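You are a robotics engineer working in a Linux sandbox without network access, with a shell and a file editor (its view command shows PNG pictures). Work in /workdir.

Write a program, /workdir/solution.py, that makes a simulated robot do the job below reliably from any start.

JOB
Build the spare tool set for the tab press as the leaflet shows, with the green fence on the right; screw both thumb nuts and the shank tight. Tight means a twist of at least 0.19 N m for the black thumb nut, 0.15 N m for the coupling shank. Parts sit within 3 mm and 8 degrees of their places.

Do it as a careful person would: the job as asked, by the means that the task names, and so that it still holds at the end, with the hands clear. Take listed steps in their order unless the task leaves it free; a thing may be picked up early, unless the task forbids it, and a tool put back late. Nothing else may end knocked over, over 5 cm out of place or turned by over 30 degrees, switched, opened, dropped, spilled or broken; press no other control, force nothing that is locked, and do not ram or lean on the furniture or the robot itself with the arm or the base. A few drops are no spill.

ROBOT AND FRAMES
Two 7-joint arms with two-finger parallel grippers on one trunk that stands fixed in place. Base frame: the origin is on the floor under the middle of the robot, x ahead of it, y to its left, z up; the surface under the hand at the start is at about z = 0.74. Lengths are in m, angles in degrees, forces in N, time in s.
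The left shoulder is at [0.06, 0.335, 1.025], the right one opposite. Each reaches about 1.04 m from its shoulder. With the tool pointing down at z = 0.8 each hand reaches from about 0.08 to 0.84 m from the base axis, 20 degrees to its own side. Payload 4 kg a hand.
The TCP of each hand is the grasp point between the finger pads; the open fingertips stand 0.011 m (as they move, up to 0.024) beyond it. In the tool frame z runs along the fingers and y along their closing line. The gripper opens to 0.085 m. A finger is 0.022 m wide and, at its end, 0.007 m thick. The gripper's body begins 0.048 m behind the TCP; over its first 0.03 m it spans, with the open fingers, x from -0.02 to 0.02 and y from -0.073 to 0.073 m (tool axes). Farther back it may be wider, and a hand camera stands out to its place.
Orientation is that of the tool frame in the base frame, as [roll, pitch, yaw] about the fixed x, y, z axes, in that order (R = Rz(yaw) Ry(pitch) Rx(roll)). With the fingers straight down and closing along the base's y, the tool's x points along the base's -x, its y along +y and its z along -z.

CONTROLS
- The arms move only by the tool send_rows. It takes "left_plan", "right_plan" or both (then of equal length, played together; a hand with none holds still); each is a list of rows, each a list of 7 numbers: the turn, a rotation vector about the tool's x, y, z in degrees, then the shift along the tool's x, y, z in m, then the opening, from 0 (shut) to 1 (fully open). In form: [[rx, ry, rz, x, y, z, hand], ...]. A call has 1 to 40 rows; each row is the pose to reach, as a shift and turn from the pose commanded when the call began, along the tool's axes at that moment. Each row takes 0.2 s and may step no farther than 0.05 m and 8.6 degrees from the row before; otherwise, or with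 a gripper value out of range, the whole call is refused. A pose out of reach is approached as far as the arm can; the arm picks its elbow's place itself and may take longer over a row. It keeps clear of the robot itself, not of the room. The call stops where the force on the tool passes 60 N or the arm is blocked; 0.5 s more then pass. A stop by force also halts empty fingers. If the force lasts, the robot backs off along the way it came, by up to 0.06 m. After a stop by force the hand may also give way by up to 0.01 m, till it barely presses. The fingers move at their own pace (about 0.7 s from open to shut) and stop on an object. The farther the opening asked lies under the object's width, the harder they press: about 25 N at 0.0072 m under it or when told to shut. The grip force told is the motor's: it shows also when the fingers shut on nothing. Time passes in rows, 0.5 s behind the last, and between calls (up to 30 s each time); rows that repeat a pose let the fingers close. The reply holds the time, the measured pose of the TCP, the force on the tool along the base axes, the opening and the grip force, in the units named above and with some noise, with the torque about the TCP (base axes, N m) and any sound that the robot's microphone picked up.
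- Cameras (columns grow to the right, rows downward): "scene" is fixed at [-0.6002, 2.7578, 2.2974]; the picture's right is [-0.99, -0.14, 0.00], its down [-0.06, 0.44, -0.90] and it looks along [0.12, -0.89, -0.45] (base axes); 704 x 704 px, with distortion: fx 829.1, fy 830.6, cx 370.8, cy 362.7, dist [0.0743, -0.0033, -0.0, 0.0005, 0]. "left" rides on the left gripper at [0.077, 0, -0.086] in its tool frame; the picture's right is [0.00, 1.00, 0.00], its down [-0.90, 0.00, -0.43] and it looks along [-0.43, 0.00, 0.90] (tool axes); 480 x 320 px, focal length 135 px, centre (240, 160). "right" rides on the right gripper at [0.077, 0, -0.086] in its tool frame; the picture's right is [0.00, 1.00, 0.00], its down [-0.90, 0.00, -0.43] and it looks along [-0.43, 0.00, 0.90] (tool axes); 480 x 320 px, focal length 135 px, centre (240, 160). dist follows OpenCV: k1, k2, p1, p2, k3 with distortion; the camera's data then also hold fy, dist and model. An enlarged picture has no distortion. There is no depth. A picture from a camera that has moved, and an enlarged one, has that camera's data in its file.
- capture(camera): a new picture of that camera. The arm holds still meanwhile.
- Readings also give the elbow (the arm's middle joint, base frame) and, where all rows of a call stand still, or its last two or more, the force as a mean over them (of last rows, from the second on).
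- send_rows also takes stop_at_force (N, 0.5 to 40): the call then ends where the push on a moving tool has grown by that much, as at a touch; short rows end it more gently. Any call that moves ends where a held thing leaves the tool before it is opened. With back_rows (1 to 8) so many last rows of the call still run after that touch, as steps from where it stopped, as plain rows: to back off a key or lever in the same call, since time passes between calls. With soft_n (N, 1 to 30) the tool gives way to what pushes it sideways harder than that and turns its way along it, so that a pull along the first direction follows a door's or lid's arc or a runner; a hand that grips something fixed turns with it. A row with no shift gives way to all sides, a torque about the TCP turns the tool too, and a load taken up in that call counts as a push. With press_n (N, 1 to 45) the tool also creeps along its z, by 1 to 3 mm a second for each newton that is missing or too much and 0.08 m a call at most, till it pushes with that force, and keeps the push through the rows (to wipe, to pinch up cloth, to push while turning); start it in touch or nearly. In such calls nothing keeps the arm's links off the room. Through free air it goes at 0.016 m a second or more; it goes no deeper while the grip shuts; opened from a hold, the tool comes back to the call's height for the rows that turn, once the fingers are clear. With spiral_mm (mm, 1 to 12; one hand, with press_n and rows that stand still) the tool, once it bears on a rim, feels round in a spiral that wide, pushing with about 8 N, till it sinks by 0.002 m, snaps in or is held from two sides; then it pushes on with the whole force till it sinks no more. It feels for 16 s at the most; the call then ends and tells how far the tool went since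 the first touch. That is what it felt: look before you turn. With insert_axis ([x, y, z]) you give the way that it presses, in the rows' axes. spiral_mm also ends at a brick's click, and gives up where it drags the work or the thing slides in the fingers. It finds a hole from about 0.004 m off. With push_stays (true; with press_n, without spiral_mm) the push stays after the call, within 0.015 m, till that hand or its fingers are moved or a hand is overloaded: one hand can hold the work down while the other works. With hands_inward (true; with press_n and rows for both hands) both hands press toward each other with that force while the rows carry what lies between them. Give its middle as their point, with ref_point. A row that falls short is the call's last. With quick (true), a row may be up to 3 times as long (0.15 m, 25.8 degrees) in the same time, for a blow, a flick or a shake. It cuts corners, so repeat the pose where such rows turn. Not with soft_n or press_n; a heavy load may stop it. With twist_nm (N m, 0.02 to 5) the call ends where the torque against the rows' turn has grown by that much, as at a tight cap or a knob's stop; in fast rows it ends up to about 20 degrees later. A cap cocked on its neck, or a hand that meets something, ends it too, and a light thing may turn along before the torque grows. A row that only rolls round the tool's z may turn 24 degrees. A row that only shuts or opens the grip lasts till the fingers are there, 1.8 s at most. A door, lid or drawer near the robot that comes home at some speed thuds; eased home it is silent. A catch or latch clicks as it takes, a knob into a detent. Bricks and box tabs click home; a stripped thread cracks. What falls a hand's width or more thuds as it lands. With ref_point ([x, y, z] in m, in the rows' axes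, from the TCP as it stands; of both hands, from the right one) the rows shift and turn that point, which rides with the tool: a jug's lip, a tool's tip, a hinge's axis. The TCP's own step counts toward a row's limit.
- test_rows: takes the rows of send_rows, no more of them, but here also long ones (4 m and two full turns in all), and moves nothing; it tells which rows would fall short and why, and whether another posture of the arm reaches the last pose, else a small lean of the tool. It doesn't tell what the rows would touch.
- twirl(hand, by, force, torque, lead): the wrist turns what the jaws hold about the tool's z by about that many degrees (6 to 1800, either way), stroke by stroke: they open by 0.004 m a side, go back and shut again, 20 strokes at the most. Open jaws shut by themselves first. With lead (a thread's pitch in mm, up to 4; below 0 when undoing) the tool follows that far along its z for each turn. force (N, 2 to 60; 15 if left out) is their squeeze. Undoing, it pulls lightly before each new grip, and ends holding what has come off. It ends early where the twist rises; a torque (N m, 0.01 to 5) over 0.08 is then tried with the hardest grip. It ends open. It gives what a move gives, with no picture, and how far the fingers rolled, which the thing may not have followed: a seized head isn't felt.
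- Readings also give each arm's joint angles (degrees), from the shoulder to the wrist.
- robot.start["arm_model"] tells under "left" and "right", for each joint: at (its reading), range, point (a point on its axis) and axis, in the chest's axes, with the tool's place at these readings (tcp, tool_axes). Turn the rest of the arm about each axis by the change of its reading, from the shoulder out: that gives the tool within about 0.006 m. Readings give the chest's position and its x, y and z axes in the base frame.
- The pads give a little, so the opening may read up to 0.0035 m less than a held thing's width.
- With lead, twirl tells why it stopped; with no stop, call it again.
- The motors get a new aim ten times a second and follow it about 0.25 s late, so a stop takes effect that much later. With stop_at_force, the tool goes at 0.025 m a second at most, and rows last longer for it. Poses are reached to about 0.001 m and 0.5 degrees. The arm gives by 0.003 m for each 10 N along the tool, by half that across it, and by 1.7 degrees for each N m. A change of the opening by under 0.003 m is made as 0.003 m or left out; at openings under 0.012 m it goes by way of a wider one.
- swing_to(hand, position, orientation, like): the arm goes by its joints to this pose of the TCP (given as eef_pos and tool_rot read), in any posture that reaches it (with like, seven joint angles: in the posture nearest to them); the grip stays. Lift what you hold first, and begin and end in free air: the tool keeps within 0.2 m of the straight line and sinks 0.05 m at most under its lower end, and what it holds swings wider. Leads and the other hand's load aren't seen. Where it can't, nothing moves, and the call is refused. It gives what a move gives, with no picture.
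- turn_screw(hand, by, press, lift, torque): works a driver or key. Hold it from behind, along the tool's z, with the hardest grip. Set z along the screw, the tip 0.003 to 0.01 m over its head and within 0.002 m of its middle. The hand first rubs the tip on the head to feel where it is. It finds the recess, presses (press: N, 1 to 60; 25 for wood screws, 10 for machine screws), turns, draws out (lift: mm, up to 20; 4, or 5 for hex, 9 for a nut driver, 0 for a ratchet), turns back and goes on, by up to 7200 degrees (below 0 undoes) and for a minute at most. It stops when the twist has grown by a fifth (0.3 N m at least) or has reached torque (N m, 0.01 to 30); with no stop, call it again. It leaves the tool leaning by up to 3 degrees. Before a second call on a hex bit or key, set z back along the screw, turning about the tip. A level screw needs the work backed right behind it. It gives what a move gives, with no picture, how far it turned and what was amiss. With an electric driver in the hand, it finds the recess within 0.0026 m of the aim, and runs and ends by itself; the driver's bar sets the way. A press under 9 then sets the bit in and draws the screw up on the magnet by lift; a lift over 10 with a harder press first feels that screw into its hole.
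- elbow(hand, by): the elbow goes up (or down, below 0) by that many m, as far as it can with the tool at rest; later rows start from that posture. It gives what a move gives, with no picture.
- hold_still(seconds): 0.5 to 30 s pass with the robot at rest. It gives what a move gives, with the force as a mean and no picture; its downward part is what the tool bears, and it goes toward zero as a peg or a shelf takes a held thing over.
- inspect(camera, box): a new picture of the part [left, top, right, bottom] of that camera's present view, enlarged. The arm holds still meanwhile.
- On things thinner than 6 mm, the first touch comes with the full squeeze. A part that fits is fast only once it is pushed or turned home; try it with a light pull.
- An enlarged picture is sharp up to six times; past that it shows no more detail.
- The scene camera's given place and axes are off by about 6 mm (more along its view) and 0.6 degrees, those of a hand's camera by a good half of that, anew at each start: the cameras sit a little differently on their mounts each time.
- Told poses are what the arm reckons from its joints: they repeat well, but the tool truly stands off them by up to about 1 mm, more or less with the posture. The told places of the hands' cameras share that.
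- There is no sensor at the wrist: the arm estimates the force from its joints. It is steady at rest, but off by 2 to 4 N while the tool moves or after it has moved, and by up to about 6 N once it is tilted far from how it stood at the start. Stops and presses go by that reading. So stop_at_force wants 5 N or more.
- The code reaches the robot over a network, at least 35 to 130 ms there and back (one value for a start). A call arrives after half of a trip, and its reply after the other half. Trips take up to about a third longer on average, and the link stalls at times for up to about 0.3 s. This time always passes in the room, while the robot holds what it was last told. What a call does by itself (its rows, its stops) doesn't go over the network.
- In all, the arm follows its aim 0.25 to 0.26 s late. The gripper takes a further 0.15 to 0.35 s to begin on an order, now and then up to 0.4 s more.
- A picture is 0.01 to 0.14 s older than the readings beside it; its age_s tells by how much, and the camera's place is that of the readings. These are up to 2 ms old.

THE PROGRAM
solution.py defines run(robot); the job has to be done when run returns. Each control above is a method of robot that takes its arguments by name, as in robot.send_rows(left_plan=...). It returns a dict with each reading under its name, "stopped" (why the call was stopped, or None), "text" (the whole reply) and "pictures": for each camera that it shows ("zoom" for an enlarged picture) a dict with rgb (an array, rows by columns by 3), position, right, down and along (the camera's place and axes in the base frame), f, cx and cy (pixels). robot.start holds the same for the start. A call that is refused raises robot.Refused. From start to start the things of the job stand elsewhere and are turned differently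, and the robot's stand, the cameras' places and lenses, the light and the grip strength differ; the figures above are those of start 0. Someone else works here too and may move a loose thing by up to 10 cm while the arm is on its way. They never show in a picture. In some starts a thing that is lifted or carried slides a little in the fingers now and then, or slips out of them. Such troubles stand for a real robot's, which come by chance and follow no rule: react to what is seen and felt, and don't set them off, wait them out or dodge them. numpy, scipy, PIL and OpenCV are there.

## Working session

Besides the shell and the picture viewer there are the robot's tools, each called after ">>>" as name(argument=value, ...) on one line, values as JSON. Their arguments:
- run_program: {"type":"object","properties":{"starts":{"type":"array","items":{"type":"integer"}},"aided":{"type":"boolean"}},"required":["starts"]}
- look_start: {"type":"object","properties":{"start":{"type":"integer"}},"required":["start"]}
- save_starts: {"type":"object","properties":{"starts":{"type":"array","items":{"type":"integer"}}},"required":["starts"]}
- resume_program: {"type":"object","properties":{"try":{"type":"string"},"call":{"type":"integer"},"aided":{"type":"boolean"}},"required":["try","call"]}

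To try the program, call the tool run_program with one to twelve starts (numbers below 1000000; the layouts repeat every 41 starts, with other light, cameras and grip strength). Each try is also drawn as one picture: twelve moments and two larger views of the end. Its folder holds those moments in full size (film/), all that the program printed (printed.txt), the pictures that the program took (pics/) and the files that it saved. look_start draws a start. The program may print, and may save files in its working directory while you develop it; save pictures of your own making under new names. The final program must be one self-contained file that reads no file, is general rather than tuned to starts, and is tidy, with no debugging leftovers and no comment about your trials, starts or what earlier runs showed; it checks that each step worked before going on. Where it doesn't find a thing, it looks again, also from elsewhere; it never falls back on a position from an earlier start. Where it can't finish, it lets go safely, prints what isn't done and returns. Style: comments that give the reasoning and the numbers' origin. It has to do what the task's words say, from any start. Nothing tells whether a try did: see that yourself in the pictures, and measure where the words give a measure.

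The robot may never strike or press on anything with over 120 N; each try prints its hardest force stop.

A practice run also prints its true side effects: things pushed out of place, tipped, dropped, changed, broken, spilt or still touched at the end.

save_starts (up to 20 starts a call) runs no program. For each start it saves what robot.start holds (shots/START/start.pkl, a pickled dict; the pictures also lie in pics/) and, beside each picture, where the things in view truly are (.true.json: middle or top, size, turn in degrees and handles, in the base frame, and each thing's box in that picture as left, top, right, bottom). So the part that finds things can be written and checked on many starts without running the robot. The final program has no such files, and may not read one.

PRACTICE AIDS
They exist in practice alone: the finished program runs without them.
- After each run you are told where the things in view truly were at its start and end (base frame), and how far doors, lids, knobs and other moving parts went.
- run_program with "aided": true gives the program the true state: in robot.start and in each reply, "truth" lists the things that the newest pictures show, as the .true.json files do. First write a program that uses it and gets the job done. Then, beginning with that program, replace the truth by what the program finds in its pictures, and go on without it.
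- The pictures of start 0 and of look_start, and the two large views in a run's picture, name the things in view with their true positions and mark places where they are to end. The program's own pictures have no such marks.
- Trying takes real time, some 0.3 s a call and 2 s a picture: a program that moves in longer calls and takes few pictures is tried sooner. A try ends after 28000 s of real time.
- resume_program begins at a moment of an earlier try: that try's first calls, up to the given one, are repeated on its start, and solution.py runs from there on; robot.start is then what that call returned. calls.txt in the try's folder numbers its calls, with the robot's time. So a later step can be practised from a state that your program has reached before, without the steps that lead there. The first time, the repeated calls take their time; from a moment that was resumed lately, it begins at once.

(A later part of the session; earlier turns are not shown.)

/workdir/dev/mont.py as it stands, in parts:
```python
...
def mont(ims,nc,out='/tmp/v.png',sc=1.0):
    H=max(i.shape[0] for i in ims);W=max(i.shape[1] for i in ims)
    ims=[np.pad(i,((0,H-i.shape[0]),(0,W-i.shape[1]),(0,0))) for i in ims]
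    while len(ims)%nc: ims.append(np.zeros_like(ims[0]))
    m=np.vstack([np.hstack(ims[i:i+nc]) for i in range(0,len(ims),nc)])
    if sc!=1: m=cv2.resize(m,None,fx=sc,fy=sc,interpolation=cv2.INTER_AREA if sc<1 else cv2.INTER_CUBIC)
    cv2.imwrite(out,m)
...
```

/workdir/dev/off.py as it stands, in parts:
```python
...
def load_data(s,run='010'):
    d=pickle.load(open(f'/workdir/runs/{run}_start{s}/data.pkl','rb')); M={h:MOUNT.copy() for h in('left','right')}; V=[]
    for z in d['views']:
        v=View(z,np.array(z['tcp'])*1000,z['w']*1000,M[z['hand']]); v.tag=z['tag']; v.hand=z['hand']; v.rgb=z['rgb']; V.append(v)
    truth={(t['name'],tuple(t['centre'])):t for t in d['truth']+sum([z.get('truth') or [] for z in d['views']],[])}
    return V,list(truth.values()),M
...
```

```bash
cd /workdir; cat dev/off.py dev/collect1.py dev/dims.py dev/mont.py truth_tab.py
```

```text
# offline helpers: execs the src files into this namespace
import glob,pickle,sys,time
for f in sorted(glob.glob('/workdir/src/*.py')): exec(compile(open(f).read(),f,'exec'))
sys.path.insert(0,'/workdir/dev')
from mont import mont
np.set_printoptions(suppress=True,linewidth=180,precision=2)
def load_data(s,run='010'):
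    d=pickle.load(open(f'/workdir/runs/{run}_start{s}/data.pkl','rb')); M={h:MOUNT.copy() for h in('left','right')}; V=[]
    for z in d['views']:
        v=View(z,np.array(z['tcp'])*1000,z['w']*1000,M[z['hand']]); v.tag=z['tag']; v.hand=z['hand']; v.rgb=z['rgb']; V.append(v)
    truth={(t['name'],tuple(t['centre'])):t for t in d['truth']+sum([z.get('truth') or [] for z in d['views']],[])}
    return V,list(truth.values()),M
def draw(v,items,sc=1,others=()):
    im=cv2.resize(np.ascontiguousarray(v.rgb[:,:,::-1]),None,fx=sc,fy=sc,interpolation=cv2.INTER_CUBIC)
    for shape,T in items:
        _,uv,n=v.outline(shape,T,others)
        if not len(uv): continue
        o,st=v.edges_near(uv,n,3)
        for u,oo,s in zip(uv,o,st): cv2.circle(im,tuple(((u+0.5)*sc*16-8).astype(int)),10,(0,255,0) if abs(oo)<1.2 and s>0.04 else (0,0,255),-1,cv2.LINE_AA,4)
    return im
def calibrated(s):
    V,truth,M=load_data(s); t=[t for t in truth if t['name']=='tool base'][0]; B0=pose([t['centre'][0]*1000,t['centre'][1]*1000,740],turn(Z,t['yaw'])); out={}
    for h in M: out[h]=calibrate(base_shape(),B0,[v for v in V if v.hand==h and v.tag=='calib'])
    return V,truth,M,B0,out
import pickle
def run(robot):
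    L=open('log.txt','w'); P=lambda *a: print(*a,file=L,flush=True)
    aim={}; last={}; views=[]
    def tool(p,psi,lean=(0,0,0)): return pose(p,turn(np.array(lean,float))@turn(Z,psi)@DOWN)
    def move(h,T,g=1):
        D=inv(aim[h])@T; rv=turn_of(D[:3,:3]); n=int(max(norm(D[:3,3])/40,norm(rv)/8))+1
        rows=[[*map(float,rv*k/n),*map(float,D[:3,3]*k/n/1000),g] for k in range(1,n+1)]
        r=robot.send_rows(**{h+'_plan':rows+rows[-1:]}); aim[h]=T; last[h]=r
        P(h,np.round(np.array(r[h+'_eef_pos'])*1000-T[:3,3],1),r[h+'_joint angles'],r['stopped'])
    def snap(h,box,tag):
        r=robot.inspect(camera=h,box=box); z=r['pictures']['zoom']; z.update(hand=h,tag=tag,tcp=last[h][h+'_eef_pos'],rot=last[h][h+'_tool_rot'],w=last[h][h+'_gripper_width'],truth=r.get('truth')); views.append(z)
    def park(h,sg): move(h,tool([380,450*sg,1000],180))
    for h,sg in(('left',1),('right',-1)):
        r=robot.swing_to(hand=h,position=[0.38,0.45*sg,1.0],orientation=[180,0,0],like=[0,20,0,90,0,70,0]); aim[h]=tool([380,450*sg,1000],180)
        P(r[h+'_joint angles'],r['stopped'])
    base=[t for t in robot.start['truth'] if t['name']=='tool base'][0]; c=np.array(base['centre'])*1000; c[2]=765
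    for h,sg in(('left',1),('right',-1)):
        for x,y in((470,330),(740,330),(760,110),(600,110),(420,110)):
            move(h,tool([x-77,y*sg,960],180)); snap(h,[120,8,360,168],'survey')
        sh=np.array([60,335*sg,0]); d=(c-sh)*[1,1,0]; az=heading(d); u=unit(d); v=np.cross(Z,u)
        s=c-u*max(0,norm(d)-600)
        for rel,off,z,lean in((180,-60*u,930,0*u),(100,30*u,880,0*u),(45,-30*v,890,-18*v),(150,50*v,890,-20*u),(220,-50*v,890,20*u),(300,0*u,880,0*u)):
            T=tool([*(s+off)[:2],z],az+rel,lean); move(h,T)
            cam=T@pose([76.8,0,-86.7],np.array([[0,1,0],[-0.9028,0,-0.4301],[-0.4301,0,0.9028]]).T)
            B=pose([*c[:2],740],turn(Z,base['yaw'])); q=apply(inv(cam)@B,[[a,b,zz] for a in(-92,92) for b in(-67,67) for zz in(0,16)]); uv=q[:,:2]/q[:,2:]*134.9+[240,160]
            snap(h,[*map(float,np.maximum(uv.min(0),0)),*map(float,np.minimum(uv.max(0),[480,320]))],'calib')
        snap(h,[160,125,320,232],'fingers')
        move(h,tool([*s[:2],950],az+220)); park(h,sg)
    pickle.dump(dict(views=views,truth=robot.start['truth']),open('data.pkl','wb'))
from off import *
def refine_dims(make,p,keys,groups,rounds=(1,0.7,0.5,0.5,0.5,0.5),spread=[20,20,2,0.01,0.01,20],with_mount=True):
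    # groups: list of [T, views]
    for reach in rounds:
        sh=make(p); ds={k:make({**p,k:p[k]+1e-3}) for k in keys}; n=len(keys); Hs=np.eye(n)*0.1; bs=np.zeros(n); keep=[]
        for g in groups:
            T,views=g; H=np.zeros((n+12,n+12)); b=np.zeros(n+12); H[n:,n:]=np.diag(1/np.square(spread+([3]*3+[0.5]*3 if with_mount else [1e-3]*6)))
            for v in views:
                pts,sl,off,w=v.equations(sh,T,reach)
                if not len(pts): continue
                J=np.zeros((len(pts),n))
                for j,k in enumerate(keys):
                    q=v.outline(ds[k],T)[0]
                    if len(q)==len(pts) and abs(q-pts).max()<0.01: J[:,j]=((q-pts)*sl).sum(1)/1e-3
                J=np.hstack([J,motion_slopes(pts,sl,pose(T[:3,3])),-motion_slopes(pts,sl,v.camera)]); H+=J.T@(J*w[:,None]); b+=J.T@(w*off)
            K=np.linalg.inv(H[n:,n:]); Hs+=H[:n,:n]-H[:n,n:]@K@H[n:,:n]; bs+=b[:n]-H[:n,n:]@K@b[n:]; keep.append((K,H[n:,:n],b[n:]))
        x=np.linalg.solve(Hs,bs)
        for k,d in zip(keys,x): p[k]+=d
        for g,(K,Hx,b) in zip(groups,keep):
            st=K@(b-Hx@x); g[0]=nudged(g[0],st[:6],pose(g[0][:3,3])); m=g[1][0].mount; m[:]=m@pose(st[6:9],turn(st[9:]))
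    print(' '.join(f'{k}={v:.2f}' for k,v in p.items()))
if __name__=='__main__':
    def make(p):
        s=Shape(2.5).box((-p['L'],p['L']),(-p['W'],p['W']),(p['z0'],p['H']))
        for side in(1,-1):
            for n in 'pds':
                x,y,r,top=[p[n+k] for k in 'xyrh']; s.cylinder(side*x,y,r,16,top-1.5,rims=(-1,)); s.rim(side*x,y,p[n+'t'],top,1,False)
            s.box((side*p['kx'],side*p['kx2']),(36-p['ky2'],36+p['ky2']),(16,p['kh'])); s.box((-38.8,38.8),(36+side*p['ky'],36+side*p['ky2']),(16,p['kh']))
        return s
    p=dict(L=85,W=60,z0=0,H=16,px=64,py=36,pr=5,ph=84,pt=4,dx=58,dy=2,dr=3,dh=50,dt=2,sx=58,sy=-30,sr=3,sh=60,st=2,kx=38.8,kx2=42.7,ky=12.2,ky2=16,kh=27)
    G=[];F=[]
    for s in (0,3,5,7,9,12,14,15):
        V,truth,M,B0,out=calibrated(s)
        for h in M: G.append([out[h][0],[v for v in V if v.hand==h and v.tag=='calib']]); F+=[v for v in V if v.hand==h and v.tag=='fingers']
    refine_dims(make,p,[k for k in p if k not in('dx','sx','px','ph')],G)
    print(np.array([g[0][2,3]-740 for g in G]))
    # rectify the fingers onto the tool plane x=11
    ims=[]
    for v in F:
        y,z=np.meshgrid(np.arange(36,54,0.1),np.arange(16,-6,-0.1)); im=[]
        for sg in(-1,1):
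            uv=v.project(apply(v.tool,np.stack([0*y+11,sg*y,z],-1))); a=(sample(v.image,uv)[:,:,::-1]*1.8).clip(0,255).astype(np.uint8).copy()
            a[50,::4]=(0,255,255); a[::4,65]=(0,255,255); im.append(a[:,::sg])
        ims.append(np.hstack(im))
    mont(ims,4)
import sys,pickle,cv2,numpy as np,glob
def mont(ims,nc,out='/tmp/v.png',sc=1.0):
    H=max(i.shape[0] for i in ims);W=max(i.shape[1] for i in ims)
    ims=[np.pad(i,((0,H-i.shape[0]),(0,W-i.shape[1]),(0,0))) for i in ims]
    while len(ims)%nc: ims.append(np.zeros_like(ims[0]))
    m=np.vstack([np.hstack(ims[i:i+nc]) for i in range(0,len(ims),nc)])
    if sc!=1: m=cv2.resize(m,None,fx=sc,fy=sc,interpolation=cv2.INTER_AREA if sc<1 else cv2.INTER_CUBIC)
    cv2.imwrite(out,m)
def load(f):
    if f.endswith('.pkl'): return np.ascontiguousarray(pickle.load(open(f,'rb'))['rgb'][:,:,::-1])
    return cv2.imread(f)
if __name__=='__main__':
    nc=int(sys.argv[1]); sc=float(sys.argv[2]); ims=[]
    for f in sys.argv[3:]:
        im=load(f); cv2.putText(im,f.split('/')[-1][:-4],(3,14),0,0.5,(0,255,255),1); ims.append(im)
    mont(ims,nc,sc=sc)
import json,glob,sys
for s in range(20):
    T={}
    for c in ['scene','left','right']:
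        for t in json.load(open(f'shots/{s}/pics/000_{c}.true.json'))['things']:
            T[(t['name'],tuple(t['centre']))]=t
    print('--',s,len(T))
    for k in sorted(T):
        t=T[k]
        if s<4 or t['tilt']!=0 or t['name'] in('tool base',) or t['name'] not in ('anvil insulator','bakelite bed','steel anvil','riser bar','end stop','slotted clamp','setting sleeve','side fence','black thumb nut'):
            print('  ',t['name'],t['centre'],t['size'],t['yaw'],t['tilt'],t['foot_top_z'],{a:b for a,b in t.items() if a not in('name','centre','size','yaw','tilt','foot_top_z','box')})
```

```bash
cd /workdir/dev; cat > t2.py <<'E'
from off import *
s=int(sys.argv[1])
V,truth,M=load_data(s)
ims=[np.ascontiguousarray(v.rgb[:,:,::-1]) for v in V if v.tag=='survey']
mont(ims,3)
E
python3 t2.py 3; cd ..; python3 truth_tab.py | head -80
```

```text
-- 0 16
   anvil insulator [0.528, -0.203, 0.75] [0.076, 0.023, 0.02] -164.0 0 [0.74, 0.76] {}
   bakelite bed [0.398, -0.024, 0.745] [0.156, 0.058, 0.01] -81.0 0 [0.74, 0.75] {}
   black thumb nut [0.696, -0.209, 0.747] [0.025, 0.025, 0.014] 86.0 0 [0.74, 0.754] {}
   end stop [0.4, 0.207, 0.744] [0.025, 0.056, 0.008] -99.0 0 [0.74, 0.748] {}
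   ram plate [0.709, 0.088, 0.758] [0.156, 0.039, 0.036] -67.0 0 [0.74, 0.776] {}
   riser bar [0.43, 0.116, 0.745] [0.02, 0.052, 0.011] 31.0 0 [0.74, 0.751] {}
   riser bar [0.657, 0.255, 0.745] [0.02, 0.052, 0.011] 81.0 0 [0.74, 0.751] {}
   setting sleeve [0.424, -0.148, 0.762] [0.02, 0.02, 0.045] -57.0 0 [0.74, 0.785] {}
   setting sleeve [0.559, -0.09, 0.762] [0.02, 0.02, 0.045] -134.0 0 [0.74, 0.785] {}
   side fence [0.546, 0.261, 0.744] [0.025, 0.056, 0.008] -150.0 0 [0.74, 0.748] {}
   slotted clamp [0.382, 0.113, 0.743] [0.019, 0.05, 0.007] 0.0 0 [0.74, 0.747] {}
   slotted clamp [0.457, 0.297, 0.743] [0.019, 0.05, 0.007] -109.0 0 [0.74, 0.747] {}
   smoked guard [0.749, 0.26, 0.769] [0.086, 0.004, 0.05] -75.0 0 [0.744, 0.794] {}
   steel anvil [0.481, -0.116, 0.748] [0.035, 0.023, 0.016] -92.0 0 [0.74, 0.756] {}
   steel anvil [0.646, -0.169, 0.748] [0.035, 0.023, 0.016] 113.0 0 [0.74, 0.756] {}
   tool base [0.566, 0.064, 0.782] [0.17, 0.12, 0.084] -100.0 0 [0.74, 0.824] {}
-- 1 16
   anvil insulator [0.78, -0.289, 0.75] [0.076, 0.023, 0.02] -73.0 0 [0.74, 0.76] {}
   bakelite bed [0.71, -0.045, 0.745] [0.156, 0.058, 0.01] -90.0 0 [0.74, 0.75] {}
   black thumb nut [0.641, -0.239, 0.747] [0.025, 0.025, 0.014] -179.0 0 [0.74, 0.754] {}
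   end stop [0.404, 0.053, 0.744] [0.025, 0.056, 0.008] -113.0 0 [0.74, 0.748] {}
   ram plate [0.769, -0.099, 0.765] [0.156, 0.039, 0.036] -135.0 0 [0.747, 0.783] {}
   riser bar [0.433, -0.024, 0.745] [0.02, 0.052, 0.011] -119.0 0 [0.74, 0.751] {}
   riser bar [0.551, 0.218, 0.745] [0.02, 0.052, 0.011] 30.0 0 [0.74, 0.751] {}
   setting sleeve [0.631, 0.155, 0.762] [0.02, 0.02, 0.045] 117.0 0 [0.74, 0.785] {}
   setting sleeve [0.648, -0.16, 0.762] [0.02, 0.02, 0.045] 19.0 0 [0.74, 0.785] {}
   side fence [0.621, 0.214, 0.744] [0.025, 0.056, 0.008] 100.0 0 [0.74, 0.748] {}
   slotted clamp [0.554, 0.112, 0.743] [0.019, 0.05, 0.007] 2.0 0 [0.74, 0.747] {}
   slotted clamp [0.706, 0.101, 0.743] [0.019, 0.05, 0.007] -13.0 0 [0.74, 0.747] {}
   smoked guard [0.778, 0.151, 0.769] [0.086, 0.004, 0.05] -87.0 0 [0.744, 0.794] {}
   steel anvil [0.404, -0.11, 0.748] [0.035, 0.023, 0.016] -122.0 0 [0.74, 0.756] {}
   steel anvil [0.607, -0.289, 0.748] [0.035, 0.023, 0.016] -107.0 0 [0.74, 0.756] {}
   tool base [0.585, -0.045, 0.782] [0.17, 0.12, 0.084] -90.0 0 [0.74, 0.824] {}
-- 2 16
   anvil insulator [0.382, -0.242, 0.75] [0.076, 0.023, 0.02] 57.0 0 [0.74, 0.76] {}
   bakelite bed [0.719, -0.04, 0.745] [0.156, 0.058, 0.01] -85.0 0 [0.74, 0.75] {}
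   black thumb nut [0.535, -0.274, 0.747] [0.025, 0.025, 0.014] 19.0 0 [0.74, 0.754] {}
   end stop [0.512, 0.153, 0.744] [0.025, 0.056, 0.008] -79.0 0 [0.74, 0.748] {}
   ram plate [0.802, 0.005, 0.765] [0.156, 0.039, 0.036] -90.0 0 [0.747, 0.783] {}
   riser bar [0.591, 0.072, 0.745] [0.02, 0.052, 0.011] -121.0 0 [0.74, 0.751] {}
   riser bar [0.624, -0.01, 0.745] [0.02, 0.052, 0.011] 157.0 0 [0.74, 0.751] {}
   setting sleeve [0.506, 0.056, 0.762] [0.02, 0.02, 0.045] -28.0 0 [0.74, 0.785] {}
   setting sleeve [0.549, -0.007, 0.762] [0.02, 0.02, 0.045] -85.0 0 [0.74, 0.785] {}
   side fence [0.711, 0.151, 0.744] [0.025, 0.056, 0.008] -100.0 0 [0.74, 0.748] {}
   slotted clamp [0.631, -0.148, 0.743] [0.019, 0.05, 0.007] -45.0 0 [0.74, 0.747] {}
   slotted clamp [0.671, 0.244, 0.743] [0.019, 0.05, 0.007] 156.0 0 [0.74, 0.747] {}
   smoked guard [0.787, 0.203, 0.769] [0.086, 0.004, 0.05] -97.0 0 [0.744, 0.794] {}
   steel anvil [0.397, -0.093, 0.748] [0.035, 0.023, 0.016] -66.0 0 [0.74, 0.756] {}
   steel anvil [0.67, -0.25, 0.748] [0.035, 0.023, 0.016] -69.0 0 [0.74, 0.756] {}
   tool base [0.38, 0.094, 0.782] [0.17, 0.12, 0.084] 99.0 0 [0.74, 0.824] {}
-- 3 16
   anvil insulator [0.356, 0.117, 0.75] [0.076, 0.023, 0.02] 122.0 0 [0.74, 0.76] {}
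   bakelite bed [0.662, 0.128, 0.745] [0.156, 0.058, 0.01] -78.0 0 [0.74, 0.75] {}
   black thumb nut [0.502, -0.071, 0.747] [0.025, 0.025, 0.014] 137.0 0 [0.74, 0.754] {}
   end stop [0.639, 0.308, 0.744] [0.025, 0.056, 0.008] -34.0 0 [0.74, 0.748] {}
   ram plate [0.686, -0.031, 0.764] [0.156, 0.039, 0.036] 92.0 10 [0.733, 0.795] {}
   riser bar [0.441, 0.245, 0.745] [0.02, 0.052, 0.011] 90.0 0 [0.74, 0.751] {}
   riser bar [0.551, 0.272, 0.745] [0.02, 0.052, 0.011] -130.0 0 [0.74, 0.751] {}
   setting sleeve [0.416, 0.102, 0.762] [0.02, 0.02, 0.045] -108.0 0 [0.74, 0.785] {}
   setting sleeve [0.631, -0.064, 0.762] [0.02, 0.02, 0.045] 57.0 0 [0.74, 0.785] {}
   side fence [0.491, 0.36, 0.744] [0.025, 0.056, 0.008] -80.0 0 [0.74, 0.748] {}
   slotted clamp [0.693, -0.01, 0.744] [0.019, 0.05, 0.007] 116.0 1 [0.74, 0.747] {}
   slotted clamp [0.767, 0.237, 0.743] [0.019, 0.05, 0.007] -172.0 0 [0.74, 0.747] {}
   smoked guard [0.713, 0.279, 0.769] [0.086, 0.004, 0.05] -95.0 0 [0.744, 0.794] {}
   steel anvil [0.638, -0.146, 0.748] [0.035, 0.023, 0.016] 53.0 0 [0.74, 0.756] {}
   steel anvil [0.688, -0.195, 0.748] [0.035, 0.023, 0.016] 79.0 0 [0.74, 0.756] {}
   tool base [0.525, 0.122, 0.782] [0.17, 0.12, 0.084] -96.0 0 [0.74, 0.824] {}
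-- 4 16
   ram plate [0.746, -0.032, 0.758] [0.156, 0.039, 0.036] 90.0 0 [0.74, 0.776] {}
   smoked guard [0.797, 0.118, 0.769] [0.086, 0.004, 0.05] -105.0 0 [0.744, 0.794] {}
   tool base [0.546, -0.02, 0.782] [0.17, 0.12, 0.084] -6.0 0 [0.74, 0.824] {}
-- 5 16
   ram plate [0.713, 0.015, 0.759] [0.156, 0.039, 0.036] 49.0 15 [0.736, 0.781] {}
   smoked guard [0.742, 0.179, 0.769] [0.086, 0.004, 0.05] -88.0 0 [0.744, 0.794] {}
   tool base [0.535, -0.045, 0.782] [0.17, 0.12, 0.084] -90.0 0 [0.74, 0.824] {}
-- 6 16
   ram plate [0.805, 0.088, 0.765] [0.156, 0.039, 0.036] -91.0 0 [0.747, 0.783] {}
   smoked guard [0.774, 0.337, 0.769] [0.086, 0.004, 0.05] -72.0 0 [0.744, 0.794] {}
   tool base [0.569, 0.122, 0.782] [0.17, 0.12, 0.084] -89.0 0 [0.74, 0.824] {}Exception ignored on flushing sys.stdout:
BrokenPipeError: [Errno 32] Broken pipe
```

View /tmp/v.png

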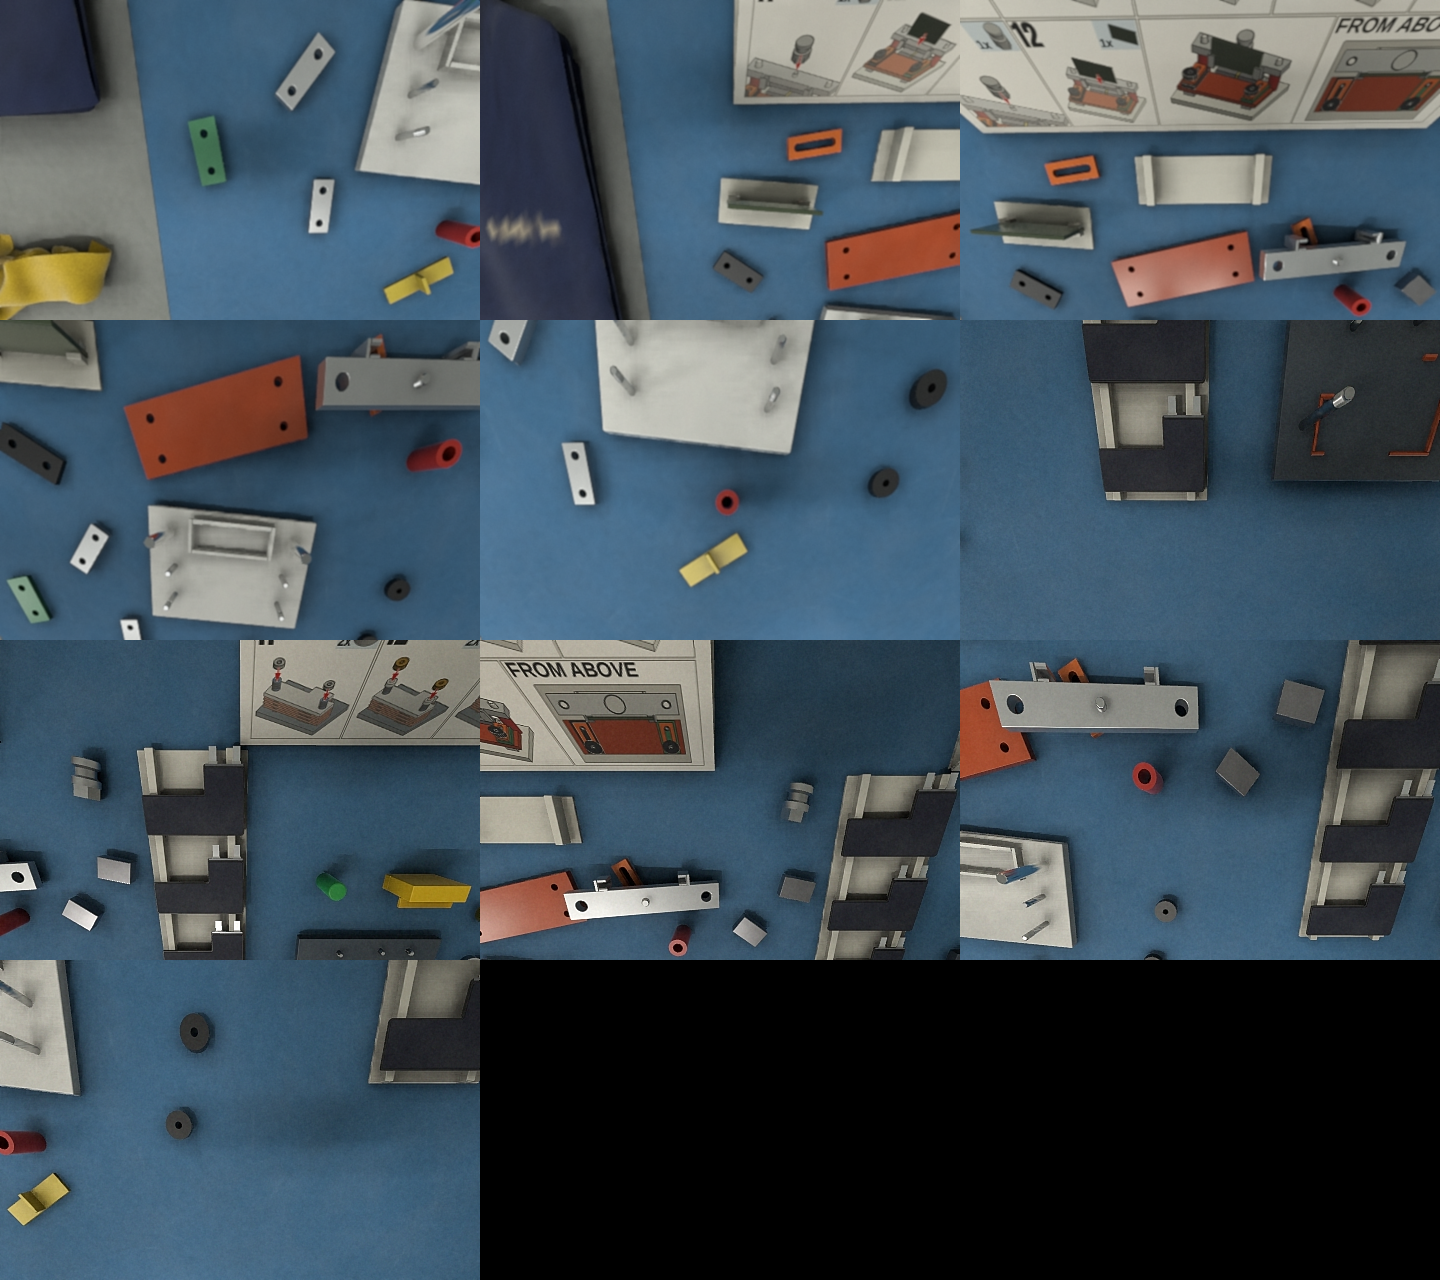

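View /workdir/start0/pics/000_scene.png

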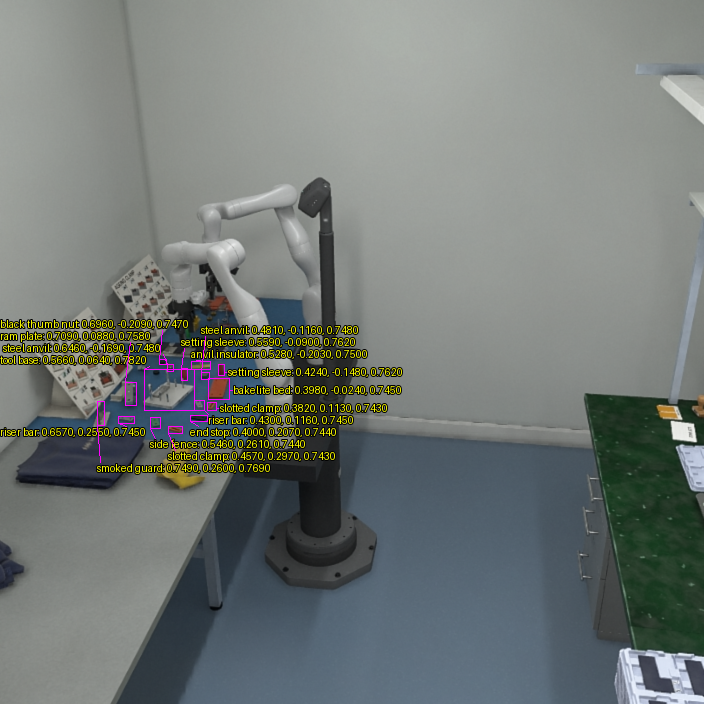

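```bash
cd /workdir; ls runs/003_start0 runs/004_start0 runs/005_start0 runs/006_start0 runs/007_start0 runs/002_start1 | head -150; ls runs/003_start0/pics | head -30
```

```text
runs/002_start1:
pics

runs/003_start0:
calls.txt
film
film.png
leaf_a.pkl
leaf_a.png
leaf_b.pkl
leaf_b.png
leaf_s.pkl
leaf_s.png
pics
printed.txt
solution.py

runs/004_start0:
calls.txt
film
film.png
full.pkl
full.png
p00.pkl
p00.png
p01.pkl
p01.png
p02.pkl
p02.png
p03.pkl
p03.png
p04.pkl
p04.png
p05.pkl
p05.png
p06.pkl
p06.png
p07.pkl
p07.png
p08.pkl
p08.png
p09.pkl
p09.png
p10.pkl
p10.png
p11.pkl
p11.png
p12.pkl
p12.png
p13.pkl
p13.png
p14.pkl
p14.png
pics
printed.txt
solution.py

runs/005_start0:
calls.txt
film
film.png
pics
printed.txt
solution.py

runs/006_start0:
anv_-10.pkl
anv_170.pkl
anv_260.pkl
anv_80.pkl
base_-10_0.pkl
base_-10_1.pkl
base_-10_2.pkl
base_-10_3.pkl
base_-10_4.pkl
base_-10_all.pkl
base_170_0.pkl
base_170_1.pkl
base_170_2.pkl
base_170_3.pkl
base_170_4.pkl
base_170_all.pkl
base_260_0.pkl
base_260_1.pkl
base_260_2.pkl
base_260_3.pkl
base_260_4.pkl
base_260_all.pkl
base_80_0.pkl
base_80_1.pkl
base_80_2.pkl
base_80_3.pkl
base_80_4.pkl
base_80_all.pkl
bed_-10.pkl
bed_170.pkl
bed_260.pkl
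bed_80.pkl
calls.txt
clamp_-10.pkl
clamp_170.pkl
clamp_260.pkl
clamp_80.pkl
fence_-10.pkl
fence_170.pkl
fence_260.pkl
fence_80.pkl
film
film.png
guard_-10.pkl
guard_170.pkl
guard_260.pkl
guard_80.pkl
ins_-10.pkl
ins_170.pkl
ins_260.pkl
ins_80.pkl
pics
printed.txt
ram_-10.pkl
ram_170.pkl
ram_260.pkl
ram_80.pkl
ris_-10.pkl
ris_170.pkl
ris_260.pkl
ris_80.pkl
slv_-10.pkl
slv_170.pkl
slv_260.pkl
slv_80.pkl
solution.py
stop_-10.pkl
stop_170.pkl
stop_260.pkl
stop_80.pkl

runs/007_start0:
baseside_-10.pkl
baseside_80.pkl
calls.txt
film
film.png
grip_0.0.pkl
grip_0.0.png
grip_0.2.pkl
grip_0.2.png
grip_0.4.pkl
grip_0.4.png
grip_0.7.pkl
000_left.json
000_left.png
000_right.json
000_right.png
000_scene.json
000_scene.png
002_left.json
002_left.png
003_zoom.json
003_zoom.png
004_zoom.json
004_zoom.png
```

```bash
cd /workdir; python3 dev/mont.py 3 1 runs/004_start0/p0[0-9].png runs/004_start0/p1[0-4].png
```

```text
(no output)
```

View /tmp/v.png

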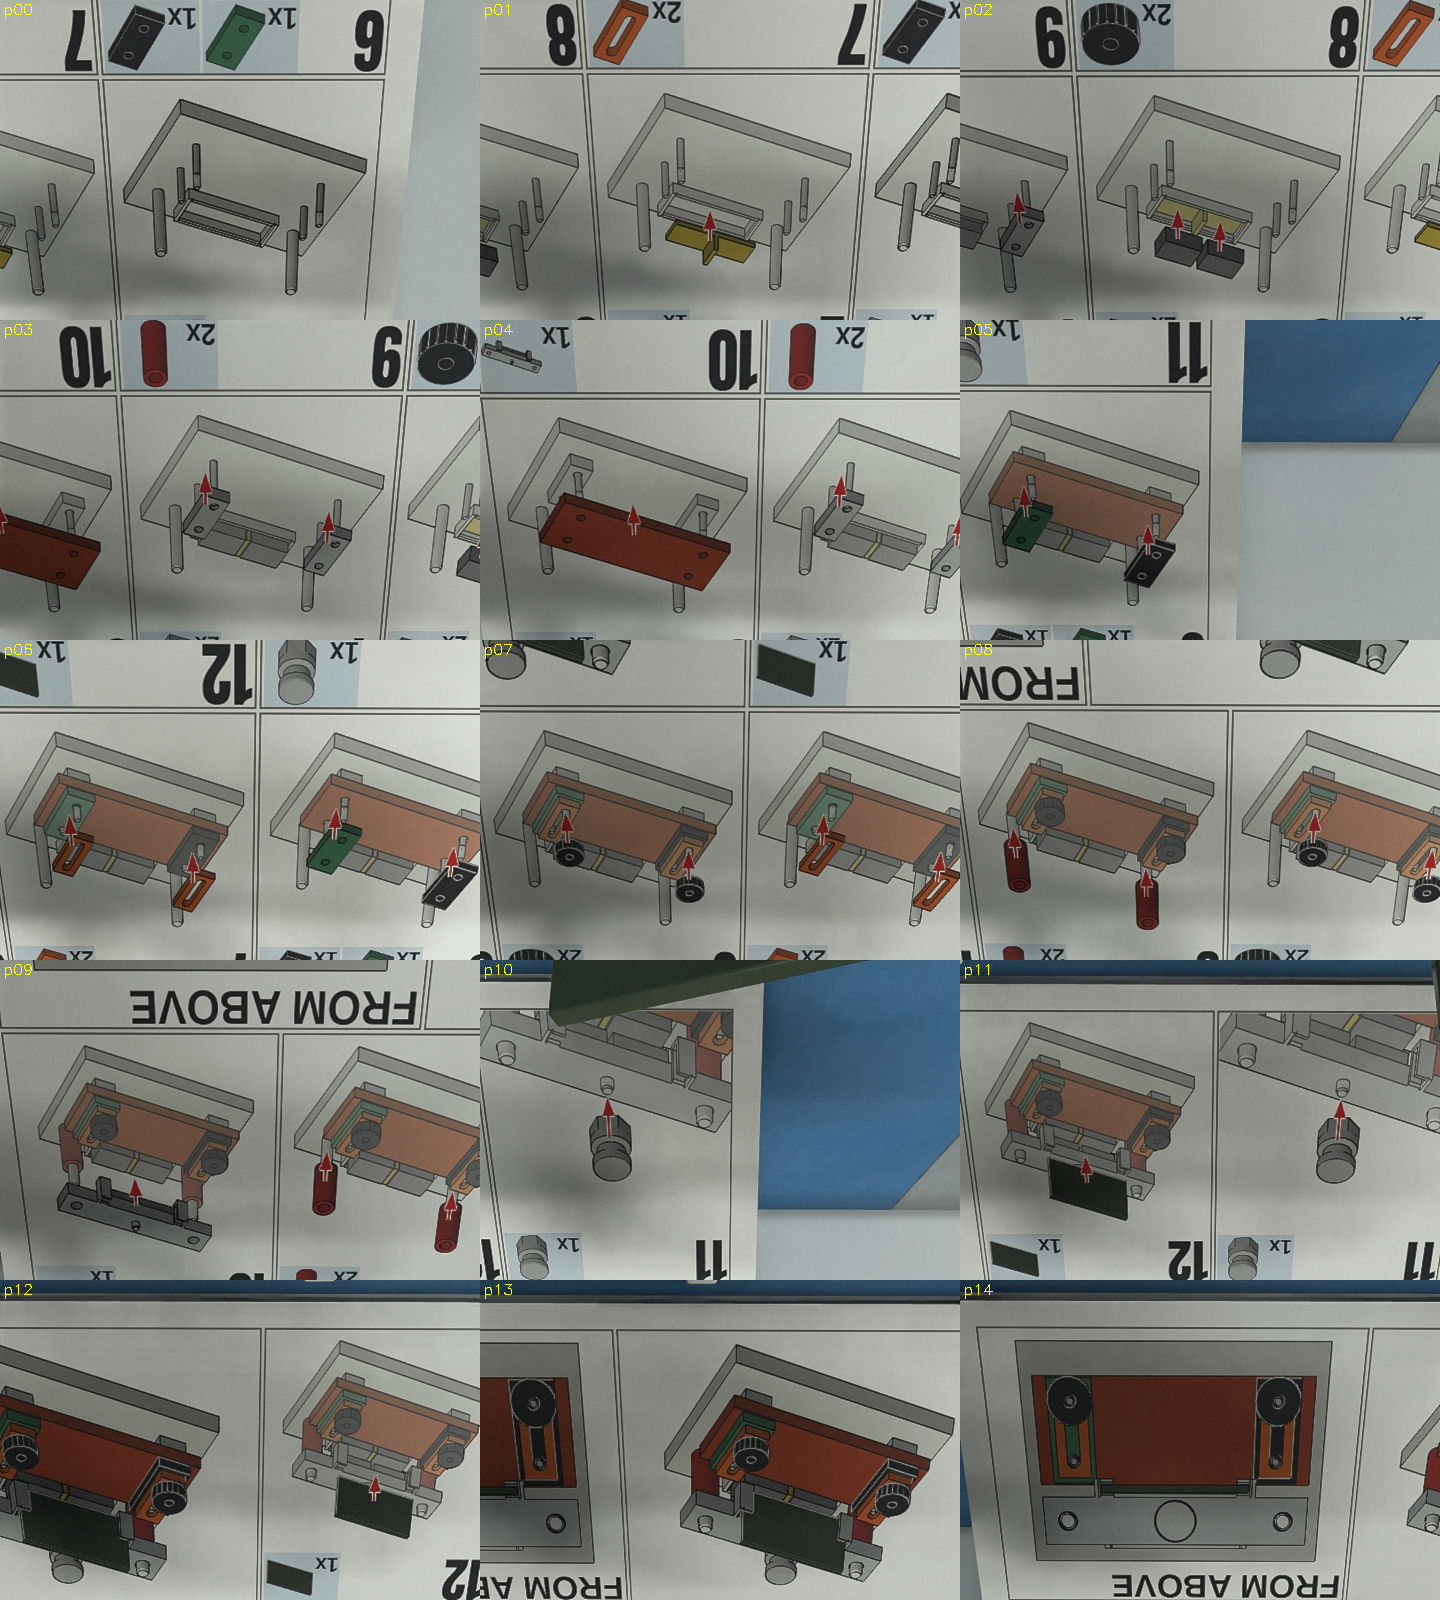

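```bash
cd /workdir; ls runs/007_start0 | grep pkl | tr '\n' ' '; python3 dev/mont.py 3 1 runs/007_start0/shank*.pkl runs/007_start0/nut*.pkl runs/007_start0/ramside*.pkl runs/006_start0/ram_*.pkl; cat dev/lib0.py | head -60; cat runs/007_start0/solution.py | tail -40
```

```text
baseside_-10.pkl baseside_80.pkl grip_0.0.pkl grip_0.2.pkl grip_0.4.pkl grip_0.7.pkl grip_1.0.pkl gripz_0.0.pkl gripz_0.2.pkl gripz_0.4.pkl gripz_0.7.pkl gripz_1.0.pkl nut_-135.pkl nut_-180.pkl nut_-45.pkl nut_-90.pkl nut_0.pkl nutside.pkl ramside_-20.pkl ramside_113.pkl ramside_23.pkl shank_-135.pkl shank_-180.pkl shank_-45.pkl shank_-90.pkl shank_0.pkl shankside_-10.pkl shankside_-50.pkl shankside_30.pkl import numpy as np, cv2, pickle, time
from scipy.spatial.transform import Rotation as Rot
def rpy2R(r): return Rot.from_euler('xyz', r, degrees=True).as_matrix()
def R2rpy(R): return Rot.from_matrix(R).as_euler('xyz', degrees=True)
def Rz(a): return Rot.from_euler('z', a, degrees=True).as_matrix()
def Ry(a): return Rot.from_euler('y', a, degrees=True).as_matrix()
def Rx(a): return Rot.from_euler('x', a, degrees=True).as_matrix()
DOWN = rpy2R([180,0,180])
class Bot:
    def __init__(s, robot):
        s.r=robot; s.last=robot.start
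        s.p={h:np.array(s.last[h+'_eef_pos']) for h in('left','right')}
        s.R={h:rpy2R(s.last[h+'_tool_rot']) for h in('left','right')}
        s.g={h:1.0 for h in('left','right')}
        s.n=0
    def sync(s,h):
        s.p[h]=np.array(s.last[h+'_eef_pos']); s.R[h]=rpy2R(s.last[h+'_tool_rot'])
    def move(s,h,p,R=None,g=None,step=0.04,hold=0,**kw):
        p=np.array(p,float); R=s.R[h] if R is None else R
        g=s.g[h] if g is None else g
        d=s.R[h].T@(p-s.p[h]); rv=Rot.from_matrix(s.R[h].T@R).as_rotvec(degrees=True)
        n=max(1,int(np.ceil(max(np.linalg.norm(d)/step,np.linalg.norm(rv)/8))))
        rows=[[*(rv*k/n),*(d*k/n),g] for k in range(1,n+1)]
        rows+=[rows[-1]]*hold
        s.last=s.r.send_rows(**{h+'_plan':[[float(v) for v in r] for r in rows]},**kw)
        s.p[h],s.R[h],s.g[h]=p,R,g
        if s.last['stopped']: print('STOP',s.last['stopped']); s.sync(h)
        return s.last
    def save(s,name,pic):
        cv2.imwrite(name+'.png',pic['rgb'][:,:,::-1])
        pickle.dump(pic,open(name+'.pkl','wb'))
    def cap(s,h,name):
        r=s.r.capture(camera=h); s.save(name,r['pictures'][h]); return r
    def zoom(s,h,box,name):
        r=s.r.inspect(camera=h,box=list(box)); s.save(name,r['pictures']['zoom']); return r
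def ray(pic,u,v):
    return pic['along']+pic['right']*(u-pic['cx'])/pic['f']+pic['down']*(v-pic['cy'])/pic['f']
def onz(pic,u,v,z):
    d=ray(pic,u,v); return pic['position']+d*(z-pic['position'][2])/d[2]
def proj(pic,P):
    d=np.asarray(P,float)-pic['position']; w=d@pic['along']
    return np.stack([pic['cx']+pic['f']*(d@pic['right'])/w, pic['cy']+pic['f']*(d@pic['down'])/w],-1)
def Rdown(psi): return Rz(psi)@DOWN
CAMP=np.array([0.077,0,-0.086]); CAMR=np.array([[0,1,0],[-0.903,0,-0.43],[-0.43,0,0.903]])
def nominal_pic(p,R):
    A=CAMR@R.T
    return dict(position=p+R@CAMP,right=A[0],down=A[1],along=A[2],f=134.9,cx=240.,cy=160.)
def zoom_at(b,h,P,half,name):
    pic=nominal_pic(b.p[h],b.R[h]); uv=proj(pic,P); d=(np.array(P)-pic['position'])@pic['along']
    hh=max(half*134.9/d,80/3); hw=hh*1.5
    r=b.r.inspect(camera=h,box=[float(max(0,uv[0]-hw)),float(max(0,uv[1]-hh)),float(min(480,uv[0]+hw)),float(min(320,uv[1]+hh))])
    z=r['pictures']['zoom']; r=b.last; z['tcp']=np.array(r[h+'_eef_pos']); z['rot']=np.array(r[h+'_tool_rot']); z['q']=r[h+'_joint angles']; z['hand']=h
    pickle.dump(z,open(name+'.pkl','wb')); return z
def turn_to(b,h,p,psi,psi0,**kw):
    n=max(1,int(np.ceil(abs(psi-psi0)/120))); p0=b.p[h].copy()
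    for k in range(1,n+1): b.move(h,p0+(np.array(p)-p0)*k/n,Rdown(psi0+(psi-psi0)*k/n),hold=2 if k==n else 0,**kw)
def zoom_at(b,h,P,half,name):
    pic=nominal_pic(b.p[h],b.R[h]); uv=proj(pic,P); d=(np.array(P)-pic['position'])@pic['along']
    hh=max(half*134.9/d,80/3); hw=hh*1.5
    r=b.r.inspect(camera=h,box=[float(max(0,uv[0]-hw)),float(max(0,uv[1]-hh)),float(min(480,uv[0]+hw)),float(min(320,uv[1]+hh))])
    z=r['pictures']['zoom']; r=b.last; z['tcp']=np.array(r[h+'_eef_pos']); z['rot']=np.array(r[h+'_tool_rot']); z['q']=r[h+'_joint angles']; z['hand']=h
    pickle.dump(z,open(name+'.pkl','wb')); return z
def turn_to(b,h,p,psi,psi0,**kw):
    n=max(1,int(np.ceil(abs(psi-psi0)/120))); p0=b.p[h].copy()
    for k in range(1,n+1): b.move(h,p0+(np.array(p)-p0)*k/n,Rdown(psi0+(psi-psi0)*k/n),hold=2 if k==n else 0,**kw)
def view(b,h,P,az,el,dist,half,name):
    # tool leans so that the camera looks at P from azimuth az, el degrees off the vertical
    R=Rz(az)@Ry(-(el-20))@DOWN
    d=Rz(az)@Ry(-el)@np.array([0,0,-1.]); cam=np.array(P)-d*dist
    b.move(h,cam-R@CAMP,R,hold=2); zoom_at(b,h,P,half,name)
def run(robot):
    b=Bot(robot); h='right'
    b.move('left',[0.3,0.5,1.08])
    sh=[0.745,-0.145,0.752]; nut=[0.696,-0.209,0.747]; ram=[0.709,0.088,0.758]
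    for az in (0,-45,-90,-135,-180):
        view(b,h,sh,az,20,0.15,0.035,f'shank_{az}')
        view(b,h,nut,az,20,0.13,0.02,f'nut_{az}')
    b.move(h,[0.6,-0.2,0.95],Rdown(-90)); b.move(h,[0.6,-0.2,0.95],Rdown(0))
    for az in (-50,-10,30):
        view(b,h,sh,az,65,0.2,0.035,f'shankside_{az}')
    view(b,h,nut,0,65,0.2,0.02,f'nutside')
    b.move(h,[0.5,-0.2,1.0],Rdown(0))
    for g in (1.0,0.7,0.4,0.2,0.0):
        b.move(h,[0.3,-0.2,0.86],Rdown(0),g=g,hold=4)
        r=b.cap(h,f'grip_{g}'); b.zoom(h,[150,140,330,260],f'gripz_{g}')
    b.move(h,[0.3,-0.5,1.05],g=1)
    h='left'
    b.move(h,[0.5,0.1,1.0],Rdown(0))
    for az in (-20,23):
        view(b,h,ram,az,65,0.25,0.06,f'ramside_{az}')
    b.move(h,[0.6,0.1,1.0],Rdown(60))
    view(b,h,ram,113,65,0.25,0.04,f'ramside_113')
    b.move(h,[0.6,0.1,1.0],Rdown(60))
    view(b,h,[0.566,0.064,0.78],-10,70,0.3,0.07,f'baseside_-10')
    b.move(h,[0.5,0.1,1.0],Rdown(60))
    view(b,h,[0.566,0.064,0.78],80,70,0.3,0.06,f'baseside_80')
```

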